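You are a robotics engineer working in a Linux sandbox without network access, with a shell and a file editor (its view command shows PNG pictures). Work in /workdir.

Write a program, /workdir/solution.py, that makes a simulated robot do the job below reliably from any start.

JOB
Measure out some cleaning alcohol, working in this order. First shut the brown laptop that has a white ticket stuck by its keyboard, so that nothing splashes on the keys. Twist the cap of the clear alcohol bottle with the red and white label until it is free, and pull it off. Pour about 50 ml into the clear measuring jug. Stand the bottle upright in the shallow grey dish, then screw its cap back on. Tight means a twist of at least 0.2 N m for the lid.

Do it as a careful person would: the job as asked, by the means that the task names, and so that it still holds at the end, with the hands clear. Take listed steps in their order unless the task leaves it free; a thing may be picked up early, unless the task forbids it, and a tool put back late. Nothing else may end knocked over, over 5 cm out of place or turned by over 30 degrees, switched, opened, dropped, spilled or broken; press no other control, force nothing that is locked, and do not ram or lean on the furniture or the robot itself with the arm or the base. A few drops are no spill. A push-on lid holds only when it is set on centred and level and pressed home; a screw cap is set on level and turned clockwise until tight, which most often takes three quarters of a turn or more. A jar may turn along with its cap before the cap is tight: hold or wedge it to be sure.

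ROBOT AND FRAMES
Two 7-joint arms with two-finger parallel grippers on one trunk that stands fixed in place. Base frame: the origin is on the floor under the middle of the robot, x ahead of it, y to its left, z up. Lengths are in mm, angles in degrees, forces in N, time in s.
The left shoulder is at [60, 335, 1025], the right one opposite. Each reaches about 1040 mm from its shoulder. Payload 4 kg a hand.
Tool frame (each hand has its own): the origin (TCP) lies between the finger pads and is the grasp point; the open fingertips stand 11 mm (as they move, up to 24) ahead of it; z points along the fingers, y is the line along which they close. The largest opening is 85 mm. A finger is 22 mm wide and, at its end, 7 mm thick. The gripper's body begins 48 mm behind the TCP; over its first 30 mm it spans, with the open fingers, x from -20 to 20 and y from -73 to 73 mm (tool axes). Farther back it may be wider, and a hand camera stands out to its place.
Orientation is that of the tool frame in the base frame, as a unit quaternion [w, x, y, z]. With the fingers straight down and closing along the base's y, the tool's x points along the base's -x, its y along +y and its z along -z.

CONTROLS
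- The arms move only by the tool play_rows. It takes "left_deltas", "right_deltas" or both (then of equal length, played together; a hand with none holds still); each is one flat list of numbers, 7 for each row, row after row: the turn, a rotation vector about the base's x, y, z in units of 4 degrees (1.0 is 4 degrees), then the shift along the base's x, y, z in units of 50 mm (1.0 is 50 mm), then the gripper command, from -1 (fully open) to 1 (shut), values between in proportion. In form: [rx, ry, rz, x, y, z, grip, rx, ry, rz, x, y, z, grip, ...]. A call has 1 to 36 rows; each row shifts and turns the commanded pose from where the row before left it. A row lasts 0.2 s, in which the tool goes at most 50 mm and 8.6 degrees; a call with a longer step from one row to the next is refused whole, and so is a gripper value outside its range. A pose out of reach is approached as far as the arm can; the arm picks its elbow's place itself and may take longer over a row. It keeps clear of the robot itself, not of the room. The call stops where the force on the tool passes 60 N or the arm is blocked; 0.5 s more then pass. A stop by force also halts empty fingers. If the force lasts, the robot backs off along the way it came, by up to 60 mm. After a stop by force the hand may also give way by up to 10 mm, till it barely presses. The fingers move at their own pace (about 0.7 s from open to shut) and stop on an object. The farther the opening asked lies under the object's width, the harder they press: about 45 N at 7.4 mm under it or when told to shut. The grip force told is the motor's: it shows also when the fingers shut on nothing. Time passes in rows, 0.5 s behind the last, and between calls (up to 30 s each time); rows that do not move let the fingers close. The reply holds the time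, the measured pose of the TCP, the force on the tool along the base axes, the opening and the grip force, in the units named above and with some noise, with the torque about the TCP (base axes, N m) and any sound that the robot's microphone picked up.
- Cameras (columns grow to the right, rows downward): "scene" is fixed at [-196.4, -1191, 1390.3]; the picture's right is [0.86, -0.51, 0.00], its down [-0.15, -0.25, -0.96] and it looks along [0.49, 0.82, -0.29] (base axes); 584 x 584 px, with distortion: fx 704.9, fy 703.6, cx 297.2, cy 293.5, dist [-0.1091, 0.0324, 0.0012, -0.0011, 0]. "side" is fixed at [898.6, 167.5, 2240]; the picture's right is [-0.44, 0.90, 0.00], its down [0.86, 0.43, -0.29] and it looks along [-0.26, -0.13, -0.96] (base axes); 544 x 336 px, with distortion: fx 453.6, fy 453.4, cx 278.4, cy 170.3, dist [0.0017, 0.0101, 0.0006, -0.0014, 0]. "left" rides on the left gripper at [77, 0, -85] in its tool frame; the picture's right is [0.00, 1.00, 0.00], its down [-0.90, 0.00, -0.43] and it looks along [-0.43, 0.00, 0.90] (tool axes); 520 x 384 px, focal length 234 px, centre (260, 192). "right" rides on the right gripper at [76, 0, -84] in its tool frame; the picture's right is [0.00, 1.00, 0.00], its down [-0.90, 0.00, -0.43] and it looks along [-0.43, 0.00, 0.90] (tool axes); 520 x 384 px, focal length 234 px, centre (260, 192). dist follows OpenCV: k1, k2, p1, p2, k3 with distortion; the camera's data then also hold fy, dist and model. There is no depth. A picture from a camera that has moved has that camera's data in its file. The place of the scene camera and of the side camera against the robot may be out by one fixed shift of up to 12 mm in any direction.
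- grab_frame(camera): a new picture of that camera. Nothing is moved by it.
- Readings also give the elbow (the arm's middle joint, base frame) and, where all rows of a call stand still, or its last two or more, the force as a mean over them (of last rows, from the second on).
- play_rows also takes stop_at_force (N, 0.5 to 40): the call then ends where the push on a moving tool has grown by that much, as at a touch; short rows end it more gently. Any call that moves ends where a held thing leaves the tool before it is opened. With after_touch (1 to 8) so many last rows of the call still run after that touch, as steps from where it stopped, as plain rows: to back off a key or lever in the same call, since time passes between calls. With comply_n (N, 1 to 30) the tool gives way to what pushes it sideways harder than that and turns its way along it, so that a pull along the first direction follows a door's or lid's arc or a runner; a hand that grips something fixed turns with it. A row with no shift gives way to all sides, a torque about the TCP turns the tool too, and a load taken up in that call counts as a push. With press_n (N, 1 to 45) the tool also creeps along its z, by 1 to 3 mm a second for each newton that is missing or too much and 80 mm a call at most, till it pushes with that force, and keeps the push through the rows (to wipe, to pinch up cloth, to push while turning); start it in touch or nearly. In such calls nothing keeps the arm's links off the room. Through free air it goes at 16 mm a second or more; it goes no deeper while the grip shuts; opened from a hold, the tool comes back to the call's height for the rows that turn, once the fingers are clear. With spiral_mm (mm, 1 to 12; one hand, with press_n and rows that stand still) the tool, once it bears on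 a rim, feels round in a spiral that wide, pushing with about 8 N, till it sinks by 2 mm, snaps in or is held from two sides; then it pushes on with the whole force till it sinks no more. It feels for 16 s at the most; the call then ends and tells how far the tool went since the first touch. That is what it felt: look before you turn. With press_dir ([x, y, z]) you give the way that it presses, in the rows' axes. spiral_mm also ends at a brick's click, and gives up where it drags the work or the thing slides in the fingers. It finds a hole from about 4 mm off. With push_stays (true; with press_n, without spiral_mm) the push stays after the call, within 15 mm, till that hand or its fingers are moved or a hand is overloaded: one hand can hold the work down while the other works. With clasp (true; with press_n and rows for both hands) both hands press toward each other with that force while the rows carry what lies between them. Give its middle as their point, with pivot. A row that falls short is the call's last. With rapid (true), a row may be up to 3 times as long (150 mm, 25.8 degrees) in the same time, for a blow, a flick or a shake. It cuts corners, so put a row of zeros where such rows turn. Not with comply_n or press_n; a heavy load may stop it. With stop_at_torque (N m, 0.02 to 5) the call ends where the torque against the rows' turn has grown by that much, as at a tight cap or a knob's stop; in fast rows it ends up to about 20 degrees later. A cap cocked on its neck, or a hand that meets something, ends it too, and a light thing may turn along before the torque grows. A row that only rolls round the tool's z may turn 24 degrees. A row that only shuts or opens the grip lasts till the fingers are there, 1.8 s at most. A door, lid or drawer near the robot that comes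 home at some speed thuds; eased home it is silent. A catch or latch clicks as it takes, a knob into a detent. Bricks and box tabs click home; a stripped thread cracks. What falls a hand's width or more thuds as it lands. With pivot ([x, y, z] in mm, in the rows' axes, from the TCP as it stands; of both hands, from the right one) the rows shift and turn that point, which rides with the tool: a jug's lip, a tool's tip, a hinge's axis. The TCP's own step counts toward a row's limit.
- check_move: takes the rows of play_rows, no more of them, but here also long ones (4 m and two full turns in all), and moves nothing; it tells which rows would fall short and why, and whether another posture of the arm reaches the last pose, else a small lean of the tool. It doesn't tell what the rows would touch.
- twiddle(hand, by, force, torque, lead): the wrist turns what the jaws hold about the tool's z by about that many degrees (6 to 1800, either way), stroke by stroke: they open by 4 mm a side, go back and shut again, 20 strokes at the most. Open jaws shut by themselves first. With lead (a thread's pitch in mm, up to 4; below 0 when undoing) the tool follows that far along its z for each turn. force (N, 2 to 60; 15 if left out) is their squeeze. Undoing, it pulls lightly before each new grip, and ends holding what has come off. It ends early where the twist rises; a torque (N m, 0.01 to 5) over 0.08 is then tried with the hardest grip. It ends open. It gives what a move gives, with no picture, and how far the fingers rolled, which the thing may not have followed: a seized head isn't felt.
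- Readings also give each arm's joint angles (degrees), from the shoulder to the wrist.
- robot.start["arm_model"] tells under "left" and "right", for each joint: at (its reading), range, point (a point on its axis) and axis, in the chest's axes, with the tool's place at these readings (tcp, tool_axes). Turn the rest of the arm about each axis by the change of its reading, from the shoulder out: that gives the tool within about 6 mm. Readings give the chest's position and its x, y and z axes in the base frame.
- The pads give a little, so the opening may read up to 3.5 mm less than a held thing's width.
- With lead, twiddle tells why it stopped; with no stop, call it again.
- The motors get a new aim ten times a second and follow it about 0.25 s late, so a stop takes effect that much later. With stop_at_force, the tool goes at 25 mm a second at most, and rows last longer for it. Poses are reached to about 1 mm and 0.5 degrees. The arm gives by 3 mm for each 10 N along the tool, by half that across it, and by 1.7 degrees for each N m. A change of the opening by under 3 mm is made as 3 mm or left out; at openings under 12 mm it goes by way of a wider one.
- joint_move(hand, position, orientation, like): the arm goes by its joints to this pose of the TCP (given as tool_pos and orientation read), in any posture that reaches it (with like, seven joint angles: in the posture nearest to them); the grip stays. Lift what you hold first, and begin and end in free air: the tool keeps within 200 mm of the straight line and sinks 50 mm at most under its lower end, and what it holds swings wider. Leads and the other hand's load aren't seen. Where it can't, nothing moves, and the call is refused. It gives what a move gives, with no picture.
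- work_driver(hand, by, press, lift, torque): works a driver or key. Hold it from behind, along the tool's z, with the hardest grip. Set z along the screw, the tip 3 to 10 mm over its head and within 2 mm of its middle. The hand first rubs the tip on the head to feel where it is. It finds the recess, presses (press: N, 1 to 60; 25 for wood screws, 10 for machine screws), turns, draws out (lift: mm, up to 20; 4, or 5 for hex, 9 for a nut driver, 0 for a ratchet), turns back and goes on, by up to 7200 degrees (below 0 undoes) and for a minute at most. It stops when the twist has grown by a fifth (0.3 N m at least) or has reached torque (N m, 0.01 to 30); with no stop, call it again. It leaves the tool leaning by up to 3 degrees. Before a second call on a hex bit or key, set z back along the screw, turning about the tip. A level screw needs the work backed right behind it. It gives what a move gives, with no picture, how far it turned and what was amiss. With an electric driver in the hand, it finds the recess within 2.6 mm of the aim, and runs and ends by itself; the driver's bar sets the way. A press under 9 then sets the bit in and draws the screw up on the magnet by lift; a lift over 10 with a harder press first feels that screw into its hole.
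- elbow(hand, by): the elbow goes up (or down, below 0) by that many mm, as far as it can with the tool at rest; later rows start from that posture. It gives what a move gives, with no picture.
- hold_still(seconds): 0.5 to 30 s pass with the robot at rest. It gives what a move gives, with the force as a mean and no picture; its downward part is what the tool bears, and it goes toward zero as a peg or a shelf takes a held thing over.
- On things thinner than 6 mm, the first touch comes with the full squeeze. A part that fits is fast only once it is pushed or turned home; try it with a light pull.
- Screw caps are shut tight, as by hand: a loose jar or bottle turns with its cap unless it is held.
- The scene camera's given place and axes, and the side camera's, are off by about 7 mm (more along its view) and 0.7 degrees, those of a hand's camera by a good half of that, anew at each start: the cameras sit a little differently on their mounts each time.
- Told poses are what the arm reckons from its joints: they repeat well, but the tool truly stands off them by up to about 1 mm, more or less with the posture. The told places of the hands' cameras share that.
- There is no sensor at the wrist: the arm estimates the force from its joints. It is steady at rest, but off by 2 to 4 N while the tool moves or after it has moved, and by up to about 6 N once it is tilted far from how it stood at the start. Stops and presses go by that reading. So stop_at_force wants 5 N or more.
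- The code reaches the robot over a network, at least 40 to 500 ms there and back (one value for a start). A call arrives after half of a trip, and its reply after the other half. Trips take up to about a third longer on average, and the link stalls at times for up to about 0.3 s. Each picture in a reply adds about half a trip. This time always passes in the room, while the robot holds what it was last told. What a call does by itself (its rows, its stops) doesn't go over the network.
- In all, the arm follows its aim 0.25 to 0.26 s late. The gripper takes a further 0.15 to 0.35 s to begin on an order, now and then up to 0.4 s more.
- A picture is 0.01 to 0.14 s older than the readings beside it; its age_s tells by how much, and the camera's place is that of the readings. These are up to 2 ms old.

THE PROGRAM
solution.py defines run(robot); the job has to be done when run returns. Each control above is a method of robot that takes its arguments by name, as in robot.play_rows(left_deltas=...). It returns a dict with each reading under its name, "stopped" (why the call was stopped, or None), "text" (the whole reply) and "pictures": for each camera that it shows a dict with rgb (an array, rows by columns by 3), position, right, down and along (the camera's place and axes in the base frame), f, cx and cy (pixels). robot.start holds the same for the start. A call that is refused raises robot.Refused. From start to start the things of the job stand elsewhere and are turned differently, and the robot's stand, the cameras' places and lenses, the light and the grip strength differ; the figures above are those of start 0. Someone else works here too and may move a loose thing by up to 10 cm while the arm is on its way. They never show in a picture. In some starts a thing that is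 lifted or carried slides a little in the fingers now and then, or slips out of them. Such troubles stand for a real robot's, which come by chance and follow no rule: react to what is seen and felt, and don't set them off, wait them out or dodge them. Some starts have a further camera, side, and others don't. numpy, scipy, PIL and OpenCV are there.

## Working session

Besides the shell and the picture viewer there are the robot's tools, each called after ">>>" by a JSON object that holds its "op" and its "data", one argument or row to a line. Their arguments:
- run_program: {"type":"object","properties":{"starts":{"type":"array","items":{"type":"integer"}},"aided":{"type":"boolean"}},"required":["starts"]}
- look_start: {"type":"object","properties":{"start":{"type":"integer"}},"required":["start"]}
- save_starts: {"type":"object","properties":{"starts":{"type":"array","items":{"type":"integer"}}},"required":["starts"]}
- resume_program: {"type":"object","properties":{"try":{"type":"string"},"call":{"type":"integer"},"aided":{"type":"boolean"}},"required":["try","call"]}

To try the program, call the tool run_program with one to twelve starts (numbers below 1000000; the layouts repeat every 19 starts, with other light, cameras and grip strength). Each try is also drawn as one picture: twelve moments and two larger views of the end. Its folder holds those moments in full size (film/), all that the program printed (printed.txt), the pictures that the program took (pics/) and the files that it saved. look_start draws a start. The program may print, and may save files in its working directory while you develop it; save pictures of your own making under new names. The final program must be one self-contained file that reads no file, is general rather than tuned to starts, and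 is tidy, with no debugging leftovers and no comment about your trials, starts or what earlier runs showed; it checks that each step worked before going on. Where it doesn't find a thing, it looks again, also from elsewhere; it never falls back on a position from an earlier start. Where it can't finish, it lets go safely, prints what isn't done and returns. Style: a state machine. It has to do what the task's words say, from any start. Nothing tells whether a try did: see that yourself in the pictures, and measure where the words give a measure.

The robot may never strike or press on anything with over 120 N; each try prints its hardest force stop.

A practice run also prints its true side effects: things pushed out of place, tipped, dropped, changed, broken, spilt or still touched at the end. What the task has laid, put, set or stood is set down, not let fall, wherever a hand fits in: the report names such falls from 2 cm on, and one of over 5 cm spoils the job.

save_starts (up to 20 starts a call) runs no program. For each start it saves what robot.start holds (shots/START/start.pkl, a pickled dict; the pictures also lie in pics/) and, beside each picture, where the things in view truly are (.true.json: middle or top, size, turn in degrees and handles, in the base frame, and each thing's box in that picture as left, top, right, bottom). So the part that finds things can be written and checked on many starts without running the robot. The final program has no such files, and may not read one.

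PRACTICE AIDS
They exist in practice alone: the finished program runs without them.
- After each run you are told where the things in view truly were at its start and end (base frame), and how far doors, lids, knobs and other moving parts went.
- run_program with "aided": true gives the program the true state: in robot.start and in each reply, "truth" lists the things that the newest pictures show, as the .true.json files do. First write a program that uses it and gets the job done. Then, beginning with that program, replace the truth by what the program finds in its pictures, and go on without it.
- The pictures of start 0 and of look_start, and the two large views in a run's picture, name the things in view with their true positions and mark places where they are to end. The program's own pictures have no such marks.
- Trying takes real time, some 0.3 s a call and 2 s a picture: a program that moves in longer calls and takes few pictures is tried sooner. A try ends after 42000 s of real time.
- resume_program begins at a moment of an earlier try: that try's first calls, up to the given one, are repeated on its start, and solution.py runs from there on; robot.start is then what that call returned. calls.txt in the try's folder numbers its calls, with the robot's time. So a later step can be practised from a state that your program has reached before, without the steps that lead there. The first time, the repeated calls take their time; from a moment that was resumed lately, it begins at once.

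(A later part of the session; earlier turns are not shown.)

```bash
cd /workdir; ls; ls runs | tail -20; wc -l src/*.py; cat dev/lg.sh
```

```text
dev
old
pics
runs
shots
solution.py
src
start0
view
023_start176
023_start180
023_start182
023_start186
024_start187
024_start189
024_start190
024_start192
024_start193
024_start194
024_start199
024_start201
025_start196
025_start197
025_start198
025_start200
025_start202
025_start203
025_start204
025_start207
   75 src/a_geom.py
  178 src/b_view.py
  148 src/c_flat.py
  309 src/d_bottle.py
  229 src/e_body.py
  250 src/f_plan.py
  668 src/g_job.py
 1857 total
#!/bin/bash
# compact log: states on one line, troubles in full
for d in "$@"; do echo "== $d"; grep -v 'head pan, tilt: \[[^]]*\]$\|^  #\|stroke to\|: force$\|torque grew' runs/$d/log.txt | sed -E 's/ real [0-9]+ q .* low elbows \[([0-9]+), ([0-9]+)\]//; s/^> ([a-z_]+) t ([0-9]+)\.[0-9]/>\1 \2/' | cut -c1-${W:-200} | awk '/^>/{printf "%s ",$0; n=1; next}{if(n)print ""; n=0; print}' | uniq -c | sed 's/^ *1 //' | head -${N:-40}; echo; done
```

```bash
cd /workdir; cat src/g_job.py
```

```text
# ---------------------------------------------------------------- the job

# Stations for a hand: its place, azimuth and pitch.
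PARKED = {"left": ((370, 260, 1150), 0, 36), "right": ((380, -400, 1130), 15, 42)}
SURVEY = [[("left", *PARKED["left"]), ("right", (430, -130, 1130), -10, 44), ("right", *PARKED["right"])],
          [("left", (440, 380, 1180), -25, 45), ("right", (450, -330, 1160), -15, 55)],
          [("left", (380, 150, 1200), 5, 60), ("right", (350, -200, 1200), 20, 60), ("right", (330, -520, 1200), 35, 45)]]
WAIT_BACK, CLEAR_OF_CAP, MOST_SLIDE, READY_TILT = 130.0, 24.0, 16.0, 50.0
LEAD, TIGHT_TORQUE = 3.5, 0.6
WANTED_ML, ML_PER_MM = 50.0, np.pi * BOTTLE["inner"] ** 2 / 1000
RUN_OUT = 0.67  # the share of what stands above the lip that runs out in one go
MOST_VISITS = 15


def brink(level):
    """The tilt at which liquid that stands this high in the upright bottle comes to the lip."""
    return 99.7 - 0.222 * level


class Job:
    """A state machine: each state is a method that does one step, checks it, and names the next state."""

    def __init__(self, robot):
        self.body = Body(robot)
        self.left, self.right = (self.body.arms[hand] for hand in HANDS)
        self.things = dict.fromkeys(SHAPES)
        self.desk = self.lid = self.spots = self.watched = self.cap_view = None
        self.bottle = self.cap = None  # where they last stood or lay
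        self.held = self.held_cap = None  # how they sit in the hands
        self.azimuth = self.aim = self.seat = None
        self.full = self.level = self.planned = self.tilted = None
        self.tilt_error, self.blocked = 0.0, []
        self.capped, self.lifted = True, False
        self.stray = False  # the cap is off and not standing upright at a place chosen for it
        self.lid_shut = self.poured = self.tight = False

    def in_dish(self):
        if self.lifted or not (self.bottle and self.things["dish"]):
            return False
        off = np.abs(self.things["dish"].own(self.bottle.foot)[:2])
        return bool(np.all(off < np.array(DISH["half"]) - BOTTLE["radius"] + 2))

    def at_bottle(self):
        return np.linalg.norm(self.body.pose("left")[0] - self.bottle_now().at(GRIP_HEIGHT)) < WAIT_BACK + 20

    def slid(self):
        """Whether the bottle has slid so far in the fingers that it needs a new grip."""
        return -self.held.foot @ self.held.axis > GRIP_HEIGHT + MOST_SLIDE

    def next_step(self):
        """The state that takes the job on from where it stands."""
        placed = self.poured and self.in_dish()
        if not self.lid_shut:
            return "survey"
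        if self.held_cap and (self.stray or not placed or self.held_cap.axis @ CAP_IN_TOOL.axis < 0.92):
            return "put_cap_down"
        if self.stray:
            return "fetch_cap" if self.cap_view else "search_cap"
        if placed and self.at_bottle() and (self.tight or not self.capped):
            return "let_go" if self.tight else "set_cap" if self.held_cap else "fetch_cap"
        if not self.held:
            return "go_to_bottle"
        if placed:
            return "tighten"
        if self.poured:
            return "go_to_dish"
        if self.slid():
            return "regrip"
        return "measure" if self.tilted else "uncap" if self.capped else "go_to_jug"

    # -- finding things

    def survey(self):
        body, views = self.body, []
        if self.desk is None:
            for hand in HANDS:
                body.correct_mount(hand)
        found = dict.fromkeys(SHAPES)
        for stations in SURVEY:
            for hand, *where in stations:
                body.swing(hand, station(*where))
                if body.opening(hand) < 80:
                    body.grip(hand, 85.0)
                views.append(body.look(hand))
            self.bottle = self.bottle or find_bottle(views, np.arange(600, 950, 12), True)
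            if self.bottle is None:
                continue
            self.desk = self.bottle.foot[2]
            for view in views:
                hide_bottle(view, self.bottle)
            for name, middle in (("laptop", (800, 200)), ("dish", (650, -100)), ("jug", (650, -200))):
                found[name] = found[name] or find_shape(name, views, np.array([*middle, self.desk]), 450)
                self.things[name] = found[name] or self.things[name]
            if all(self.things.values()):
                self.watched = views[-1] if self.lid is None else None
                self.lid = lid_angle(views, self.things["laptop"])
                self.spots = bare_spots(views, self.things["dish"].origin)
                return "shut_lid"
        raise Trouble("not everything was found")

    def on_desk(self, place):
        return np.append(place[:2], self.desk)

    def bottle_now(self):
        return self.held.carried_by(self.body.pose("left")) if self.held else self.bottle

    def obstacles(self):
        """What the right hand has to keep clear of."""
        left = arm_body(self.left, self.body.pose("left"), self.body.opening("left"))
        return np.vstack([jug_body(self.things["jug"], 20), laptop_body(self.things["laptop"]),
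                          bottle_body(self.bottle_now()), beyond_desk(self.spots), left])

    def look_past_left(self, correct_mount=False):
        """A picture of the right camera without the left arm and the bottle."""
        body, view = self.body, self.body.look("right")
        if correct_mount:
            body.mounts["right"] = fit_mount(view, self.bottle_now(), body.mounts["right"])
            view.mount_at(body.mounts["right"])
        hide_bottle(view, self.bottle_now())
        for sphere in arm_body(self.left, body.pose("left"), body.opening("left")):
            view.hide(surface(sphere[None]))
        return view

    def rise(self, hand, height=TRAVEL_HEIGHT):
        """Lifts a hand to a height at which it clears everything on the desk."""
        self.body.follow(hand, self.body.arms[hand].column(self.body.pose(hand), self.desk + height)[1:])
        if self.body.pose(hand)[0][2] < self.desk + TRAVEL_HEIGHT - 35:
            raise Trouble(f"the {hand} hand did not come up")
        if self.held_cap and not self.body.holds("right"):
            raise Trouble("the cap is not in the hand")

    def travel(self, pose, *onward, hand="right"):
        """Takes a hand over everything on the desk to a pose from which it can go on to the others.
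        Where the arm needs a new posture for that, it goes higher and by its joints."""
        body, arm = self.body, self.body.arms[hand]
        self.rise(hand)
        here, down = body.pose(hand), arm.column(pose, self.desk + TRAVEL_HEIGHT)[::-1]
        way, angle = (600, 75) if self.held_cap else (120, 50)
        near = apart(here[0], pose[0]) < way and np.linalg.norm(rotvec(pose[1] @ here[1].T)) < angle
        if body.wound(hand) or not (near and body.can_follow(hand, route(here, *down, *onward))):
            down = arm.column(pose, self.desk + SWING_HEIGHT)[::-1]
            self.rise(hand, SWING_HEIGHT)
            body.swing(hand, *down, *onward)
        body.move(hand, *down, step=26)

    def park(self, hand):
        pose = station(*PARKED[hand])
        if not self.body.arrived(hand, pose):
            self.travel(pose, hand=hand)

    def watch(self, name, left_poses):
        """Finds the jug or the dish with the right camera, from out of the way of these poses of the left hand."""
        avoid = np.vstack([self.obstacles()] + [arm_body(self.left, pose, 60) for pose in left_poses]
                          + [bottle_body(self.held.carried_by(pose)) for pose in left_poses])
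        before = self.on_desk(self.things[name].origin)
        self.body.asked["right"] = 85.0
        for pose, span in zip(vantages(self.right, before, avoid), (130, 130, 250, 400)):
            self.travel(pose)
            self.watched = self.look_past_left(correct_mount=True)
            found = find_shape(name, [self.watched], before, span)
            if found:
                self.things[name] = found
                return apart(found.origin, before)
        raise Trouble(f"the {name} was not found")

    def unmoved(self, name):
        return still_there(name, self.things[name], self.watched, self.look_past_left())

    # -- the laptop

    def shut_lid(self):
        body, laptop = self.body, self.things["laptop"]
        side = 60 if laptop.own(self.bottle.foot)[1] < 100 else -90

        def on_lid(angle):
            c, s = np.cos(np.radians(angle)), np.sin(np.radians(angle))
            r = LAPTOP["lid"] - np.interp(angle, [45, 88], [35, 15])
            tip = laptop.point([-r * c + 5 * s, side, LAPTOP["hinge"] + r * s + 5 * c])
            axes = tool_axes(laptop.yaw, np.interp(angle, [0, 45, 90], [78, 48, 45]))
            return tip - fingertip(0) * axes[:, 2], axes

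        start = on_lid(self.lid + 18)
        body.asked["left"] = 0.0
        over = moved(start, [-60, 0, 100])
        body.move("left", over, moved(start, 60 * UP))
        if self.watched and not self.unmoved("laptop"):
            body.move("left", over)
            return "survey"
        body.move("left", start)
        stuck = body.follow("left", [on_lid(a) for a in np.arange(self.lid + 16, 5, -2)])
        if not stuck:
            body.touch("left", -45 * UP, 15)
        place, axes = body.pose("left")
        gap = (place + fingertip(0) * axes[:, 2])[2] - self.desk - LAPTOP["shut"]
        body.asked["left"] = 85.0
        body.shift("left", max(220 - gap, 60) * UP)
        if gap > 12 or find_shape("laptop", [body.look("left")], laptop.origin, 30):
            raise Trouble("the lid is not shut")
        self.lid_shut = True
        return self.next_step()

    # -- the bottle

    def go_to_bottle(self):
        """Looks for the bottle from over the place where the left hand is to come in."""
        body = self.body
        self.park("right")
        self.azimuth = hold_azimuth(body.arms, self.bottle.foot, self.things["jug"])
        for back, up in ((WAIT_BACK, 170), (220, 220), (60, 300)):
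            self.travel(moved(grasp_pose(self.bottle.foot, self.azimuth, back), up * UP),
                        *(grasp_pose(self.bottle.foot, self.azimuth, b) for b in (WAIT_BACK, 0)), hand="left")
            seen = find_bottle([body.look("left")], [self.bottle.foot[2]], self.capped)
            if seen:
                off, self.bottle = apart(seen.foot, self.bottle.foot), seen
                return "take_bottle" if off < 25 and back == WAIT_BACK else "go_to_bottle"
        raise Trouble("the bottle was not found standing")

    def take_bottle(self):
        body, views = self.body, []
        for back, step in ((WAIT_BACK, 35), (60, 20), (0, 15)):
            body.move("left", grasp_pose(self.bottle.foot, self.azimuth, back), step=step)
            views.append(body.look("left"))
            seen = fit_standing(views[-1:], self.bottle, self.capped, 2 if back == WAIT_BACK else 0.5)
            if seen is None or apart(seen.foot, self.bottle.foot) > 8:
                body.shift("left", (back - WAIT_BACK) * heading(self.azimuth))
                return "go_to_bottle"
            self.bottle = seen
        seen, body.mounts["left"] = fit_with_mount(views, self.bottle, self.capped, body.mounts["left"])
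        self.bottle = seen or self.bottle
        view, bottle = self.grip_bottle()
        if self.full is None:
            self.desk = self.bottle.foot[2]
            self.seat = cap_height(view, bottle) or CAP["seat"]
            self.full = self.level = liquid_level(view, bottle)
            if self.full is None:
                self.release_bottle()
                raise Trouble("the liquid's level cannot be seen")
        return self.next_step()

    def grip_bottle(self):
        body = self.body
        body.move("left", grasp_pose(self.bottle.foot, self.azimuth), step=8)
        body.grip("left", BOTTLE_GRIP)
        self.held = self.bottle.in_tool(body.pose("left"))
        return self.check_bottle()

    def release_bottle(self):
        self.body.grip("left", 85.0)
        self.held, self.lifted = None, False
        self.body.shift("left", -WAIT_BACK * heading(self.azimuth), step=20)

    def check_bottle(self):
        """Measures how the bottle sits in the left hand; gives the picture and the bottle."""
        view = self.body.look("left")
        seen = self.body.holds("left") and fit_held(view, self.bottle_now(), self.capped)
        if not seen:
            raise Trouble("the bottle is not seen in the hand")
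        self.held = seen.in_tool(view.tool)
        return view, seen

    def hold_at(self, foot, azimuth):
        return holding(self.held, Round(foot), azimuth, HOLD_PITCH)

    def lift(self):
        """Takes the bottle straight up, till its foot clears everything on the desk."""
        self.lifted = True
        self.body.move("left", self.hold_at(self.on_desk(self.bottle_now().foot) + CARRY_HEIGHT * UP, self.azimuth),
                       step=20, degrees=4)

    def carry(self, foot, azimuth):
        """Takes the lifted bottle across to a place, and down."""
        self.azimuth = azimuth
        self.body.move("left", self.hold_at(self.on_desk(foot) + CARRY_HEIGHT * UP, azimuth), self.hold_at(foot, azimuth),
                       step=20, degrees=4)

    def regrip(self):
        """Stands the bottle where it was taken from and lets go of it."""
        self.lift()
        self.carry(self.bottle.at(60), hold_azimuth(self.body.arms, self.bottle.foot, self.things["jug"]))
        if not self.body.touch("left", -70 * UP, 6):
            raise Trouble("the bottle did not come to stand")
        self.release_bottle()
        return self.next_step()

    # -- pouring

    def go_to_jug(self):
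        aim, azimuth, _ = pour_plan(self.left, self.held, self.things["jug"])
        poses = [pour_pose(self.held, aim, azimuth, tilt) for tilt in (0, 45, 90)]
        raised = self.hold_at(self.on_desk(self.bottle_now().foot) + CARRY_HEIGHT * UP, self.azimuth)
        if self.watch("jug", poses + between(raised, moved(poses[0], 35 * UP), 150, 90) + [raised]) > 25:
            return "go_to_jug"
        if pour_plan(self.left, self.held, self.things["jug"])[2]:
            return "bring_jug_nearer"
        self.lift()
        self.check_bottle()
        if self.slid():
            return "regrip"
        self.aim, azimuth, _ = pour_plan(self.left, self.held, self.things["jug"])
        self.carry(self.held.carried_by(pour_pose(self.held, self.aim, azimuth, 0)).foot, azimuth)
        self.check_bottle()
        return "regrip" if self.slid() else "pour"

    def bring_jug_nearer(self):
        """Slides the jug by its rim to where the left arm can pour into it."""
        body, jug = self.body, self.things["jug"]
        way = (pour_plan(self.left, self.held, jug)[2] + 5) * heading(azimuth_of(self.left.shoulder - jug.origin))
        pose = rim_pose(self.right, Placed(*self.on_desk(jug.origin), jug.yaw))
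        body.asked["right"] = 40.0
< truncated lines 312-366 >
...lf):
        dish = self.on_desk(self.things["dish"].origin)
        azimuth = hold_azimuth(self.body.arms, dish, self.things["jug"])
        self.lift()
        self.carry(dish - WAIT_BACK * heading(azimuth) + 75 * UP, azimuth)
        self.check_bottle()
        return "go_to_dish" if self.watch("dish", [grasp_pose(dish, azimuth)]) > 25 else "stand_bottle"

    def stand_bottle(self):
        body, dish = self.body, self.things["dish"]
        body.move("left", self.hold_at(dish.origin + 60 * UP, self.azimuth), step=20)
        self.check_bottle()
        body.move("left", self.hold_at(dish.origin + 22 * UP, self.azimuth), step=10)
        if not self.unmoved("dish") or not body.touch("left", -28 * UP, 6):
            return "go_to_dish"
        bottle = self.check_bottle()[1]
        if bottle.foot[2] > self.desk + DISH["rim"] - 3:
            return "go_to_dish"
        self.bottle = Round(bottle.foot)
        self.release_bottle()
        self.check_standing()
        return self.next_step()

    def check_standing(self):
        """Measures where the bottle stands before the open left hand; gives the picture."""
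        view = self.body.look("left")
        seen = fit_standing([view], self.bottle, self.capped, 1)
        if seen is None:
            raise Trouble("the bottle is not seen standing where it was left")
        self.bottle = seen
        return view

    # -- the cap

    def seen_cap_height(self):
        """The height of the cap on the bottle, as the left camera sees it; None if it sees none."""
        view = self.body.look("left")
        return cap_height(view, self.held and fit_held(view, self.bottle_now(), True) or self.bottle_now())

    def lose_cap(self, last):
        self.cap, self.held_cap, self.cap_view = settled(last, self.desk), None, None
        self.capped, self.stray = False, True
        return "search_cap"

    def check_cap(self):
        """Measures how the cap sits in the right hand; gives the picture."""
        view = self.body.look("right")
        cap, match = fit_cap([view], self.held_cap.carried_by(view.tool), view.tool[1][:, 2], (3, 0.01, 1, 0.01))
        if not self.body.holds("right"):
            raise Trouble("the cap is not in the hand")
        if match > 0.5:
            self.held_cap = cap.in_tool(view.tool)
        return view

    def go_over_cap(self, height, first, last):
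        """Takes the open right hand over the cap, for strokes between two azimuths; gives the bottle as it sees it."""
        self.body.asked["right"] = 60.0
        strokes = [cap_pose(self.bottle.at(height), a) for a in (first, last, first, last)]
        self.travel(cap_pose(self.bottle.at(height + 40), (first + last) / 2), *strokes)
        self.body.move("right", cap_pose(self.bottle.at(height + 40), first))
        cap, match = fit_cap([self.body.look("right")], Round(self.bottle.at(height)), heading(0), (4, 4, 0.5, 0.01), 14)
        self.body.asked["right"] = CAP_RELEASE
        return Round(cap.at(-height)) if match > 0.5 else self.bottle

    def stroke(self, bottle, height, first, last, step, lead=0.0, **options):
        """Swings the right hand round the neck from one azimuth to another."""
        angles = np.linspace(first, last, int(abs(last - first) / step) + 2)[1:]
        return self.body.follow("right", [cap_pose(bottle.at(height + lead * (a - first) / 360), a) for a in angles],
                                **options)

    def grip_cap(self, bottle, height, azimuth):
        self.body.move("right", cap_pose(bottle.at(height), azimuth), step=12)
        self.body.grip("right", CAP_GRIP)
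        if not self.body.holds("right"):
            raise Trouble("the cap is not between the fingers")

    def uncap(self):
        body = self.body
        low, high = stroke_range(self.right, self.bottle, self.azimuth)
        height = self.seen_cap_height()
        if height is None:
            return self.lose_cap(self.bottle)
        bottle = self.go_over_cap(height, low, high)
        for turned in np.arange(high - low, 1000, high - low):
            self.grip_cap(bottle, height, low)
            self.stroke(bottle, height, low, high, 5, LEAD)
            height = self.seen_cap_height() or height
            if turned >= 350 or height > self.seat + 3.4:
                gripped = body.pose("right")
                if not body.touch("right", 8 * UP, 8):
                    self.held_cap, self.capped = Round(bottle.at(height)).in_tool(gripped), False
                    body.touch("right", 20 * UP, 10)
                    self.rise("right")
                    self.check_cap()
                    return self.next_step()
                if not body.holds("right"):
                    return self.lose_cap(self.bottle)
                body.move("right", gripped)
            body.grip("right", CAP_RELEASE)
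            self.stroke(bottle, height, high, low, 7)
        raise Trouble("the cap does not come free")

    def put_cap_down(self):
        body, dish = self.body, self.on_desk(self.things["dish"].origin)
        obstacles = self.obstacles()
        if righting_pitch(self.held_cap.axis)[1] > 0.7:
            obstacles = np.vstack([obstacles, bottle_body(Round(dish))] + [
                arm_body(self.left, grasp_pose(foot, hold_azimuth(body.arms, foot, self.things["jug"]), back), 85)
                for foot in (self.bottle.foot, dish) for back in (0, WAIT_BACK)])
        spots = [(self.on_desk(spot), clutter) for spot, clutter in self.spots]
        here = body.pose("right")[0]
        pose = rest_pose(self.right, self.held_cap, spots, (here, dish), obstacles)
        self.travel(moved(pose, 14 * UP))
        if not body.touch("right", -22 * UP, 6) or body.pose("right")[0][2] > pose[0][2] + 10:
            self.spots = [s for s in self.spots if apart(s[0], pose[0]) > 50]
            raise Trouble("there is no bare desk under the cap")
        self.cap = settled(self.held_cap.carried_by(body.pose("right")), self.desk)
        body.grip("right", 60.0)
        self.held_cap = None
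        body.shift("right", 70 * UP, step=20)
        self.stray = not self.spot_cap() or self.cap.axis[2] < 0.9
        self.rise("right")
        return self.next_step()

    def spot_cap(self):
        """Looks for the cap with the right camera; tells whether it lies about as it was thought to."""
        view, before = self.look_past_left(), self.cap
        seen = find_cap(view, self.desk, self.things["laptop"], before)
        self.cap, self.cap_view = seen or before, seen and view
        return bool(seen) and apart(seen.foot, before.foot) < 15 and seen.axis @ before.axis > 0.95

    def clear_left(self):
        """Takes the left hand off the standing bottle and out of the way."""
        if self.held:
            self.release_bottle()
        self.park("left")

    def search_cap(self):
        """Looks for the cap on the bottle's neck, then from above, round the place where it was last seen."""
        self.park("right")
        if self.at_bottle() and self.seen_cap_height():
            self.capped, self.stray = True, False
            return self.next_step()
        self.clear_left()
        self.body.asked["right"] = 85.0
        for shift in ((0, 0, 0), (-200, 0, 0), (0, -250, 0), (0, 250, 0), (150, 0, 0)):
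            for pose in vantages(self.right, self.on_desk(self.cap.foot) + shift, self.obstacles())[:6:5]:
                if self.right.slack(pose) > 0:
                    self.travel(pose)
                    self.spot_cap()
                    if self.cap_view:
                        return "fetch_cap"
        print("The cap was not found on the desk.")
        return "give_up"

    def fetch_cap(self):
        body = self.body
        if self.stray:
            self.clear_left()
        self.stray, stray = True, self.stray
        azimuth, pitch = best_grasp(self.right, self.cap, self.obstacles(), self.cap_view, self.blocked)
        body.asked["right"] = 60.0
        self.travel(moved(cap_grasp(self.cap, azimuth, pitch), 70 * UP), cap_grasp(self.cap, azimuth, pitch))
        if not self.spot_cap():
            return self.next_step()
        self.blocked.append(azimuth)
        body.asked["right"] = CAP_RELEASE
        body.move("right", moved(cap_grasp(self.cap, azimuth, pitch), 35 * UP), step=15)
        body.touch("right", -35 * UP, 10)
        endways = abs(self.cap.axis @ body.pose("right")[1][:, 1]) > 0.7
        body.grip("right", CAP["height"] - 8 if endways else CAP_GRIP)
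        self.held_cap = self.cap.in_tool(body.pose("right"))
        if not body.holds("right"):
            raise Trouble("the cap is not in the hand")
        self.stray, self.blocked = stray, []
        self.rise("right")
        return self.next_step()

    def check_cap_from_left(self, offset):
        """Measures from the side how the cap sits in the right hand, whose arm reckons places off by offset."""
        if not self.body.holds("right"):
            raise Trouble("the cap is not in the hand")
        view, tool = self.body.look("left"), moved(self.body.pose("right"), -offset)
        view.hide_finger(tool, self.body.opening("right"), np.sign((view.eye - tool[0]) @ tool[1][:, 1]))
        cap, match = fit_cap([view], self.held_cap.carried_by(tool), tool[1][:, 2], (3, 0.01, 3, 5), 16)
        if match > 0.5:
            self.held_cap = cap.in_tool(tool)
        return self.held_cap.carried_by(self.body.pose("right"))

    def set_cap(self):
        """Sets the cap on the neck, lined up from above by the right camera and from the side by the left."""
        body = self.body
        azimuth = stroke_range(self.right, self.bottle, self.azimuth)[1]
        body.grip("left", 85.0)
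        self.held = None
        self.check_standing()
        body.move("left", moved(grasp_pose(self.bottle.foot, self.azimuth, 22), 22 * UP), step=20)
        self.check_standing()
        self.travel(cap_pose(self.bottle.at(BOTTLE["mouth"] + 15) - 50 * heading(azimuth), azimuth),
                    *hooking_path(self.held_cap, self.bottle.at(BOTTLE["mouth"]), azimuth))
        view = self.check_cap()
        view.hide(self.held_cap.carried_by(view.tool).corners(CAP["radius"] + 2, 0, CAP["height"]))
        neck = fit_neck(view, self.bottle) or self.bottle
        offset = neck.foot - self.bottle.foot
        body.move("right", cap_pose(neck.at(BOTTLE["mouth"] + 15), azimuth, self.held_cap), step=15)
        for aside in (0, 1.2, -1.2):
            for _ in range(3):
                body.move("right", cap_pose(neck.at(BOTTLE["mouth"] + 6), azimuth, self.held_cap), step=4)
                cap = self.check_cap_from_left(offset)
                if apart(cap.foot, neck.foot) < 2 and cap.lean() < 3:
                    break
            path = hooking_path(self.held_cap, neck.at(BOTTLE["mouth"]) + aside * heading(azimuth + 90), azimuth)
            body.move("right", path[0], step=3, degrees=4)
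            body.follow("right", path[1:], stop_at_force=7)
            if self.check_cap_from_left(offset).foot[2] < neck.at(BOTTLE["mouth"] - 6)[2]:
                body.grip("right", CAP_RELEASE)
                self.held_cap, self.capped = None, True
                self.rise("right")
                self.grip_bottle()
                return self.next_step()
            body.shift("right", 6 * UP, step=3)
        raise Trouble("the cap does not go over the neck")

    def tighten(self):
        """Turns the cap down till it is on its seat and has twice resisted."""
        body = self.body
        low, high = stroke_range(self.right, self.bottle, self.azimuth)
        height, seated, jammed = self.seen_cap_height(), 0, 0
        if height is None:
            return self.lose_cap(self.bottle)
        bottle = self.go_over_cap(height, high, low)
        for _ in range(int(540 / (high - low)) + 3):
            self.grip_cap(bottle, height, high)
            stopped = self.stroke(bottle, height - 0.5, high, low, 4, LEAD, stop_at_torque=TIGHT_TORQUE)
            reached = azimuth_of(body.pose("right")[1][:, 2])
            body.grip("right", CAP_RELEASE)
            body.shift("right", CLEAR_OF_CAP * UP, step=12)
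            before, height = height, self.seen_cap_height()
            if height is None:
                raise Trouble("no cap is seen on the bottle")
            seated += height < self.seat + 0.5
            jammed += bool(stopped) and not seated and height > before - 0.3
            self.tight = seated >= (2 if stopped else 3)
            if self.tight or jammed == 2:
                break
            self.stroke(bottle, height + CLEAR_OF_CAP, reached, high, 7)
        self.rise("right")
        return self.next_step() if self.tight else "uncap"

    # -- ends

    def let_go(self):
        if self.held:
            self.release_bottle()
        self.check_standing()
        self.body.shift("left", 150 * UP)
        print(f"Done: about {self.poured_ml():.0f} ml were poured.")
        return "done"

    def recover(self):
        """Sees what the hands still hold and takes them clear."""
        body = self.body
        body.rest(1)
        if self.desk is None:
            return "survey"
        if self.held and not body.holds("left"):
            self.bottle = Round(self.on_desk(self.bottle_now().foot)) if self.lifted else self.bottle
            self.release_bottle()
        if self.lifted and self.bottle_now().lean() > 20:
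            body.move("left", pour_pose(self.held, self.aim, self.azimuth, 0))
        if self.held_cap and not body.holds("right"):
            self.lose_cap(self.held_cap.carried_by(body.pose("right")))
        if not self.held_cap:
            body.grip("right", max(body.asked["right"], CAP_RELEASE))
        self.park("right")
        if not self.held:
            self.rise("left", SWING_HEIGHT)
        return self.next_step()

    def give_up(self):
        """Sets down what the hands hold, takes them clear and tells what is left."""
        for needed, step in ((self.held_cap, self.put_cap_down), (self.lifted, self.regrip),
                             (self.lid_shut, lambda: self.park("right")), (self.lid_shut, self.clear_left)):
            with contextlib.suppress(Trouble, self.body.robot.Refused):
                if needed:
                    step()
        steps = {"shutting the laptop": self.lid_shut, "pouring 50 ml": self.poured,
                 "standing the bottle in the dish": self.in_dish(), "screwing the cap back on": self.tight}
        print("Not done:", ", ".join(step for step, done in steps.items() if not done) or "the last check")
        return "done"


def run(robot):
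    job, state, visits = Job(robot), "survey", collections.Counter()
    while state != "done":
        visits[state] += 1
        if visits[state] > MOST_VISITS:
            state = "give_up"
        try:
            state = getattr(job, state)()
        except (Trouble, robot.Refused) as trouble:
            print(f"{state}: {trouble}")
            state = "recover"
```

```bash
cd /workdir; N=60 W=230 dev/lg.sh 025_start197 025_start204; sed -n 310,368p src/g_job.py
```

```text
== 025_start197
>survey 0 >shut_lid 39 >go_to_bottle 102 >take_bottle 126 >uncap 145 >put_cap_down 221 >go_to_jug 240 >pour 261 >measure 280 
POUR full 75.6 from 75.6 tilt 88.39742754769044 to 75.28944262775727 held [-78.6   0.8  17.9] [0.979, -0.007, -0.202]
>pour 282 >measure 301 
POUR full 75.6 from 75.3 tilt 93.73442199412048 to 72.28317560227131 held [-78.6   0.8  17.9] [0.979, -0.007, -0.202]
>pour 303 >measure 316 
POUR full 75.6 from 72.3 tilt 97.7839396274215 to 72.38446644280377 held [-78.6   0.8  17.8] [0.98, -0.007, -0.201]
>pour 318 >measure 332 
POUR full 75.6 from 72.4 tilt 102.20680988141314 to 71.4517199925741 held [-78.7   0.8  17.8] [0.98, -0.007, -0.2]
>pour 334 >measure 349 
POUR full 75.6 from 71.5 tilt 106.20755583111787 to 71.35395301388012 held [-78.6   0.8  17.9] [0.98, -0.007, -0.2]
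>pour 351 >measure 366 
POUR full 75.6 from 71.4 tilt 110.2672067462176 to 71.65095026953185 held [-78.5   1.   16.9] [0.98, -0.007, -0.201]
>pour 369 >measure 384 
POUR full 75.6 from 71.7 tilt 114.46843052484397 to 71.89432393524677 held [-78.5   1.   17. ] [0.98, -0.007, -0.201]
>pour 386 >measure 402 
POUR full 75.6 from 71.9 tilt 118.74443115360458 to 71.85738848465728 held [-78.4   1.   17.1] [0.98, -0.007, -0.201]
>pour 405 >measure 421 
POUR full 75.6 from 71.9 tilt 122.97754354969157 to 73.63016036642625 held [-78.4   0.7  16.4] [0.98, -0.007, -0.2]
>pour 423 >measure 440 
POUR full 75.6 from 73.6 tilt 127.99593134416855 to 74.0117897670437 held [-78.4   0.6  16.5] [0.98, -0.007, -0.2]
>pour 442 >measure 460 
POUR full 75.6 from 74.0 tilt 132.98865739053792 to 75.28663579646653 held [-78.5   0.6  17.1] [0.98, -0.007, -0.2]
>pour 462 >measure 481 
POUR full 75.6 from 75.3 tilt 138.50146234550158 to 75.55081337420378 held [-78.6   0.8  18. ] [0.98, -0.007, -0.2]
>pour 483 >measure 504 
POUR full 75.6 from 75.6 tilt 143.9912909594013 to 78.6565260494638 held [-78.4   0.4  16.7] [0.979, -0.007, -0.202]
>pour 506 >measure 527 
POUR full 75.6 from 78.7 tilt 150.8208793869611 to 79.31515377659538 held [-78.6   0.8  17. ] [0.98, -0.007, -0.198]
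>pour 530 >measure 553 
POUR full 75.6 from 79.3 tilt 157.60112738485424 to 81.68855766666525 held [-78.8   1.1  15.2] [0.982, -0.007, -0.189]
>give_up 555 
Not done: pouring 50 ml, standing the bottle in the dish, screwing the cap back on
>end 597 real 8772 

== 025_start204
>survey 0 >shut_lid 31 >go_to_bottle 86 >take_bottle 106 >uncap 121 >put_cap_down 193 
      2 REFUSED joint_move it found no way there; nothing moved
>go_to_jug 214 >pour 243 >measure 260 
POUR full 65.1 from 65.1 tilt 90.73497328851299 to 48.375442596423525 held [-79.7   0.4  17.9] [0.981, -0.002, -0.194]
>go_to_dish 262 
go_to_dish: the bottle is not seen in the hand
>recover 272 >go_to_dish 280 >stand_bottle 292 
stand_bottle: the bottle is not seen in the hand
>recover 295 >go_to_dish 303 
go_to_dish: the bottle is not seen in the hand
>recover 310 >go_to_dish 314 
go_to_dish: the bottle is not seen in the hand
>recover 320 >go_to_dish 323 
go_to_dish: the bottle is not seen in the hand
>recover 329 >go_to_dish 333 
go_to_dish: the bottle is not seen in the hand
>recover 339 >go_to_dish 342 
go_to_dish: the bottle is not seen in the hand
>recover 348 >go_to_dish 352 
go_to_dish: the bottle is not seen in the hand
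>recover 358 >go_to_dish 362 
go_to_dish: the bottle is not seen in the hand
>recover 367 >go_to_dish 371 
go_to_dish: the bottle is not seen in the hand
>recover 377 >go_to_dish 380 
go_to_dish: the bottle is not seen in the hand
>recover 386 >go_to_dish 390 
go_to_dish: the bottle is not seen in the hand
>recover 396 >go_to_dish 399 
go_to_dish: the bottle is not seen in the hand
>recover 405 >go_to_dish 409 
go_to_dish: the bottle is not seen in the hand
>recover 415 >go_to_dish 419 
go_to_dish: the bottle is not seen in the hand
>recover 425 >give_up 428 
Not done: standing the bottle in the dish, screwing the cap back on
>end 457 real 2507 

        pose = rim_pose(self.right, Placed(*self.on_desk(jug.origin), jug.yaw))
        body.asked["right"] = 40.0
        self.travel(moved(pose, 45 * UP))
        seen = find_shape("jug", [self.look_past_left()], self.on_desk(jug.origin), 30)
        if not seen or apart(seen.origin, jug.origin) > 8 or body.touch("right", -45 * UP, 8):
            self.rise("right")
            return "go_to_jug"
        body.grip("right", 0.0)
        body.shift("right", way, step=6)
        body.grip("right", 40.0)
        self.things["jug"] = Placed(*(jug.origin + way), jug.yaw)
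        self.rise("right")
        return "go_to_jug"

    def tilt(self, first, last, step):
        return [pour_pose(self.held, self.aim, self.azimuth, tilt)
                for tilt in np.linspace(first, last, int(np.ceil(abs(last - first) / step)) + 1)[1:]]

    def tilt_for(self, level):
        return brink(self.level - (self.level - level) / RUN_OUT)

    def pour(self):
        """Tilts the bottle for a few seconds, just so far that what is still wanted runs out."""
        body = self.body
        body.move("left", pour_pose(self.held, self.aim, self.azimuth, 0), *self.tilt(0, READY_TILT, 5), step=20)
        self.check_bottle()
        if self.slid() or not self.unmoved("jug"):
            body.move("left", *self.tilt(READY_TILT, 0, 5), step=20)
            return self.next_step()
        self.planned = self.full - WANTED_ML / ML_PER_MM
        self.tilted = self.tilt_for(self.planned) + self.tilt_error
        dry = brink(self.level) + self.tilt_error - 4
        rising = self.tilt(READY_TILT, dry, 5) + self.tilt(dry, self.tilted, 1.5)
        falling = self.tilt(self.tilted, self.tilted - 8, 3) + self.tilt(self.tilted - 8, 0, 6)
        if body.follow("left", rising + rising[-1:] * 22 + falling):
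            self.planned = None
            body.move("left", pour_pose(self.held, self.aim, self.azimuth, 0))
        return "measure"

    def poured_ml(self):
        return (self.full - self.level) * ML_PER_MM

    def measure(self):
        """Reads the level, and learns from it how the next tilt has to differ from the rule."""
        self.body.rest(1.5)
        level = liquid_level(*self.check_bottle())
        if self.slid():
            return "regrip"
        if level and self.planned:
            self.tilt_error = self.tilted - self.tilt_for(level)
        self.level, self.tilted = level or min(self.planned or self.level, LOWEST_LEVEL), None
        self.poured = self.poured_ml() > WANTED_ML - 5
        return "pour" if self.lifted and not self.poured else self.next_step()

    # -- the dish

    def go_to_dish(self):
        dish = self.on_desk(self.things["dish"].origin)
        azimuth = hold_azimuth(self.body.arms, dish, self.things["jug"])
```

```bash
cd /workdir; cat src/f_plan.py
```

```text
# ---------------------------------------------------------------- poses

HOLD_PITCH, CAP_PITCH = 12.0, 50.0
PITCHES = (30, 40, CAP_PITCH, 70, 90, 105, 120)  # at which a cap on the desk may be taken
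CAP_IN_TOOL = Round([-11.6, 0, 23.3], tool_axes(0, CAP_PITCH).T @ UP)
BOTTLE_GRIP, CAP_GRIP, CAP_RELEASE = 52.0, 22.0, 44.0
STREAM_THROW, RIM_ROOM = 20.0, 10.0
WATCH_HEIGHT, WATCH_BACK = 300.0, 195.0
TRAVEL_HEIGHT, SWING_HEIGHT, CARRY_HEIGHT = 245.0, 340.0, 190.0


# Bodies are rows of spheres: x, y, z and radius.

def hand_body(pose, opening):
    gap = opening / 2
    fingers = [(0, side * y, z, r) for side in (1, -1)
               for y, z, r in ((gap + 2, 12, 12), (gap + 8, -15, 16), (30 + gap * 0.55, -50, 26))]
    rest = [(-10, 0, -100, 45), (75, 0, -95, 28), (45, 0, -145, 45)] + [(0, 0, z, 48) for z in (-150, -200, -255, -310)]
    spheres = np.array(fingers + rest, float)
    return np.column_stack([spheres[:, :3] @ pose[1].T + pose[0], spheres[:, 3]])


def arm_body(arm, pose, opening):
    forearm = line(*arm.elbow_and_wrist(pose), 5)[0]
    return np.vstack([hand_body(pose, opening), np.column_stack([forearm, np.full(5, 50)])])


def bottle_body(bottle):
    return np.array([[*bottle.at(height), r] for height, r in ((25, 34), (60, 34), (95, 34), (130, 24), (158, 17))])


def jug_body(jug, spread):
    """The jug, with room for its handle within spread degrees of where it is."""
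    wall = [(a, *sphere) for a in range(0, 360, 20) for sphere in ((58, 133, 14), (42, 95, 20), (38, 55, 20), (36, 20, 18))]
    handle = [(a, *sphere) for a in range(-spread, spread + 1, 20) for sphere in ((78, 105, 24), (70, 55, 28))]
    return np.array([[*jug.point(out * heading(a) + height * UP), r] for a, out, height, r in wall + handle])


def laptop_body(laptop):
    """The rim of the shut laptop."""
    r = LAPTOP["shut"] / 2 - 2
    rim = joined(sides((r - LAPTOP["depth"], -r), (r - LAPTOP["half"], LAPTOP["half"] - r), r + 2, r))[0]
    return np.column_stack([laptop.point(rim), np.full(len(rim), r)])


def beyond_desk(spots):
    """Room for whatever stands at the right end of the desk, past the last bare place."""
    bare = np.array([spot for spot, clutter in spots if clutter < 0.15])
    (front, end, top), back = bare.min(0), bare[:, 0].max()
    middles = box(np.arange(front, back + 60, 40), end - np.array([125, 180, 235]), (top + 65,))
    return np.column_stack([middles, np.full(len(middles), 60)])


def room(a, b):
    return float((np.linalg.norm(a[:, None, :3] - b[:, :3], axis=2) - a[:, None, 3] - b[:, 3]).min())


def surface(body):
    ways = unit(box((-1, 0.01, 1), (-1, 0, 1), (-1, 0, 1)))
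    return (body[:, None, :3] + body[:, None, 3:] * ways).reshape(-1, 3)


def aligning(a, b):
    """The smallest turn that takes the direction a to b."""
    return from_rotvec(np.degrees(np.arccos(np.clip(a @ b, -1, 1))) * unit(np.cross(a, b) + [1e-9, 0, 0]))


def station(place, azimuth, pitch):
    return np.array(place, float), tool_axes(azimuth, pitch)


def holding(held, target, azimuth, pitch):
    """The tool's pose that puts a round thing, given in the tool's frame, at the target."""
    axes = tool_axes(azimuth, pitch)
    axes = aligning(axes @ held.axis, target.axis) @ axes
    return target.foot - axes @ held.foot, axes


def grasp_pose(foot, azimuth, back=0.0):
    return foot + GRIP_HEIGHT * UP - back * heading(azimuth), tool_axes(azimuth, HOLD_PITCH)


def cap_pose(underside, azimuth, held=CAP_IN_TOOL):
    return holding(held, Round(underside), azimuth, CAP_PITCH)


def hooking_path(held, mouth, azimuth):
    """Poses that tip the cap, hook its near edge over the neck, push it forward, and level it as it goes down."""
    stations = [holding(held, Round(mouth + out * heading(azimuth) + up * UP, turn(heading(azimuth + 90), tip) @ UP),
                        azimuth, CAP_PITCH)
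                for out, up, tip in ((-3, 6, -15), (-3, 1.3, -15), (2.2, 1, -15), (2.2, -3, -6), (0, -6, 0), (0, -10.5, 0))]
    return stations[:1] + route(*stations, step=1.1, degrees=2.5)


def stroke_range(arm, bottle, hold_azimuth):
    """The azimuths between which the right hand can turn the cap, beside the holding hand."""
    natural = azimuth_of(bottle.foot - arm.shoulder)
    free = [a for a in np.arange(natural - 45, natural + 61, 5) if a > hold_azimuth + 38
            and min(arm.slack(cap_pose(bottle.at(CAP["seat"] + up), a)) for up in (0, 40)) > 8]
    return (free[0], min(free[-1], free[0] + 90)) if free else (natural, natural)


def hold_azimuth(arms, foot, jug):
    """From where the left hand best holds the bottle at this place."""
    obstacle = jug_body(jug, 180)

    def merit(azimuth):
        poses = [grasp_pose(foot, azimuth, back) for back in (0, 65, 130)]
        slack = min(arms["left"].slack(pose) for pose in poses)
        free = min(room(hand_body(pose, 85), obstacle) for pose in poses)
        low, high = stroke_range(arms["right"], Round(foot), azimuth)
        return 3 * min(slack, 14) + 3 * min(free, 25) + 0.5 * (high - low) - 0.2 * abs(azimuth + 70)

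    return max(np.arange(-120, 1, 5.0), key=merit)


def pour_pose(held, aim, azimuth, tilt):
    """The left tool's pose at a tilt. It turns about a point from which the stream falls on the aim
    while the lower knuckle stays over the jug's rim."""
    upright = holding(held, Round((0, 0, 0)), azimuth, HOLD_PITCH)
    level = np.zeros(3), turn(heading(azimuth), 90) @ upright[1]
    stream = held.carried_by(level).at(BOTTLE["mouth"]) + STREAM_THROW * heading(azimuth - 90)
    over = max(-surface(hand_body(level, 60))[:, 2].min(), upright[0][2]) + RIM_ROOM
    return aim - stream * [1, 1, 0] + (JUG["height"] + over) * UP, turn(heading(azimuth), tilt) @ upright[1]


def pour_plan(arm, held, jug):
    """The aim on the jug's floor, as near its middle as the arm reaches, the left hand's azimuth,
    and by how much the jug is still too far away."""
    natural = azimuth_of(jug.origin - arm.shoulder)

    def slack(aim, azimuth):
        return min(arm.slack(pour_pose(held, aim, azimuth, tilt)) for tilt in (0, 50, 95))

    for nearer in range(0, 29, 4):
        aim = jug.origin - nearer * heading(natural)
        azimuth = max(natural + np.arange(-20, 31, 2), key=lambda a: min(slack(aim, a), 40) - 0.1 * abs(a - natural))
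        if slack(aim, azimuth) > 12:
            break
    return aim, azimuth, max(8 - slack(aim, azimuth), 0)


def rim_pose(arm, jug):
    """The right tool's pose round the jug's wall, on a side away from the handle and the spout."""
    natural = azimuth_of(jug.origin - arm.shoulder)

    def posed(azimuth, side):
        axes = turn(heading(azimuth), -6 * side) @ tool_axes(azimuth, 55)
        corner = jug.origin + (JUG["radius"] - 3) * heading(azimuth + 90 * side) + (JUG["height"] - 17) * UP
        return corner - axes @ [-11, 0, fingertip(0)], axes

    def merit(choice):
        across = abs(np.sin(np.radians(choice[0] + 90 * choice[1] - jug.yaw)))
        return 100 * across + 2 * min(arm.slack(posed(*choice)), 30) - 0.2 * abs(choice[0] - natural)

    return posed(*max([(natural + a, side) for a in range(-50, 51, 10) for side in (1, -1)], key=merit))


def way_down(arm, pose, obstacles):
    """How much room the right hand has as it comes straight down to a pose."""
    poses = [moved(pose, up * UP) for up in (0, 60, 130, 200)]
    return min(min(arm.slack(p), room(hand_body(p, CAP_RELEASE), obstacles)) for p in poses)


def cap_grasp(cap, azimuth, pitch):
    """The right tool's pose round a cap on the desk, with the fingertips clear of the desk."""
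    axes = tool_axes(azimuth, pitch)
    place = cap.at(CAP["middle"]) - axes @ CAP_IN_TOOL.at(CAP["middle"])
    tips = place + box((-11, 11), (0,), (fingertip(CAP["height"]),)) @ axes.T
    return place + max(0, cap.lowest() + 3 - tips[:, 2].min()) * UP, axes


def righting_pitch(axis):
    """The hand's pitch at which a cap with this axis in the tool's frame is nearest to upright, and how near."""
    up, pitch = max(((tool_axes(0, pitch) @ axis)[2], pitch) for pitch in range(PITCHES[0], PITCHES[-1] + 1, 5))
    return pitch, up


def first_in_reach(arm, choices, merit, posed):
    """The choice of most merit among those to whose pose the arm gets down."""
    for choice in sorted(choices, key=merit, reverse=True)[:60]:
        pose = posed(*choice)
        if arm.gets_down(pose, pose[0][2] + SWING_HEIGHT - 20):
            return choice
    raise Trouble("the right arm does not reach there")


def best_grasp(arm, cap, obstacles, view, blocked):
    """The azimuth and pitch at which to take the cap so that it can be turned toward upright.
    It keeps away from azimuths that were found blocked."""
    natural = azimuth_of(cap.foot - arm.shoulder)
    lying = abs(cap.axis[2]) < 0.5
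    azimuths = azimuth_of(cap.axis) + np.arange(0, 360, 90) if lying else natural + np.arange(-75, 106, 15)
    under = np.append(cap.at(CAP["middle"])[:2], cap.lowest())
    finger_places = box((-12, -6, 0, 6), (-31, -27, -23, 23, 27, 31), (0,))

    def merit(choice):
        pose = cap_grasp(cap, *choice)
        clutter = cluttered(view, under + finger_places @ turn(UP, choice[0]).T, under + disc(24, 50)).mean()
        clutter += sum(heading(choice[0]) @ heading(azimuth) > 0.85 for azimuth in blocked)
        free = way_down(arm, pose, obstacles)
        ease = min(free, 35) - 0.6 * abs(choice[1] - CAP_PITCH) + 8 * np.cos(np.radians(choice[0] - natural - 15))
        return (4 * min(free, 10) - 60 * clutter + 100 * righting_pitch(cap.axis @ pose[1])[1]
                + ease * (1 if cap.axis[2] > 0.5 else 0.2))

    choice = first_in_reach(arm, [(a, pitch) for a in azimuths for pitch in PITCHES], merit,
                            lambda *choice: cap_grasp(cap, *choice))
    if way_down(arm, cap_grasp(cap, *choice), obstacles) < -8:
        raise Trouble("there is no room to take the cap")
    return choice


def rest_pose(arm, held, spots, between_places, obstacles):
    """The right tool's pose that lays the cap, as nearly upright as it can, on a bare place
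    with room round it for the next grasp."""
    pitch, up = righting_pitch(held.axis)
    asides = range(-45, 76, 20) if pitch <= 90 else (105, 125, 145, 215, 235, 255)

    def posed(spot, _, aside, pitch=pitch):
        axes = tool_axes(azimuth_of(spot - arm.shoulder) + aside, pitch)
        cap = held.carried_by((np.zeros(3), axes))
        return spot - cap.at(CAP["middle"]) * [1, 1, 0] - cap.lowest() * UP, axes

    def merit(choice):
        spot, clutter, aside = choice
        uses = {(aside, pitch), (aside, CAP_PITCH)} if up > 0.7 else {(aside, pitch), (aside, 90), (aside + 180, 90)}
        free = min(way_down(arm, posed(spot, clutter, *use), obstacles) for use in uses)
        detour = sum(apart(spot, place) for place in (*between_places, arm.shoulder))
        return 3 * min(free, 32) - 500 * clutter - 0.05 * abs(aside - 15) - 0.04 * detour

    roomy = [(spot, clutter) for spot, clutter in spots if room(np.array([[*(spot + 60 * UP), 30]]), obstacles) > 20
             and arm.slack(posed(spot, clutter, asides[3])) > -30]
    choices = [(*s, aside) for s in sorted(roomy, key=lambda s: s[1])[:150] for aside in asides]
    return posed(*first_in_reach(arm, choices, merit, posed))


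def vantages(arm, target, obstacles):
    """Poses, the best first, from which the right hand's camera looks down on a place on the desk."""
    natural = azimuth_of(target - arm.shoulder)

    def posed(azimuth):
        return target + WATCH_HEIGHT * UP - WATCH_BACK * heading(azimuth), tool_axes(azimuth, CAP_PITCH)

    def merit(azimuth):
        free = room(arm_body(arm, posed(azimuth), 85), obstacles)
        return 2 * min(arm.slack(posed(azimuth)), 50) + 2 * min(free, 90) - 0.3 * abs(azimuth - natural - 20)

    return [posed(azimuth) for azimuth in sorted(natural + np.arange(-30, 101, 13), key=merit, reverse=True)]
```

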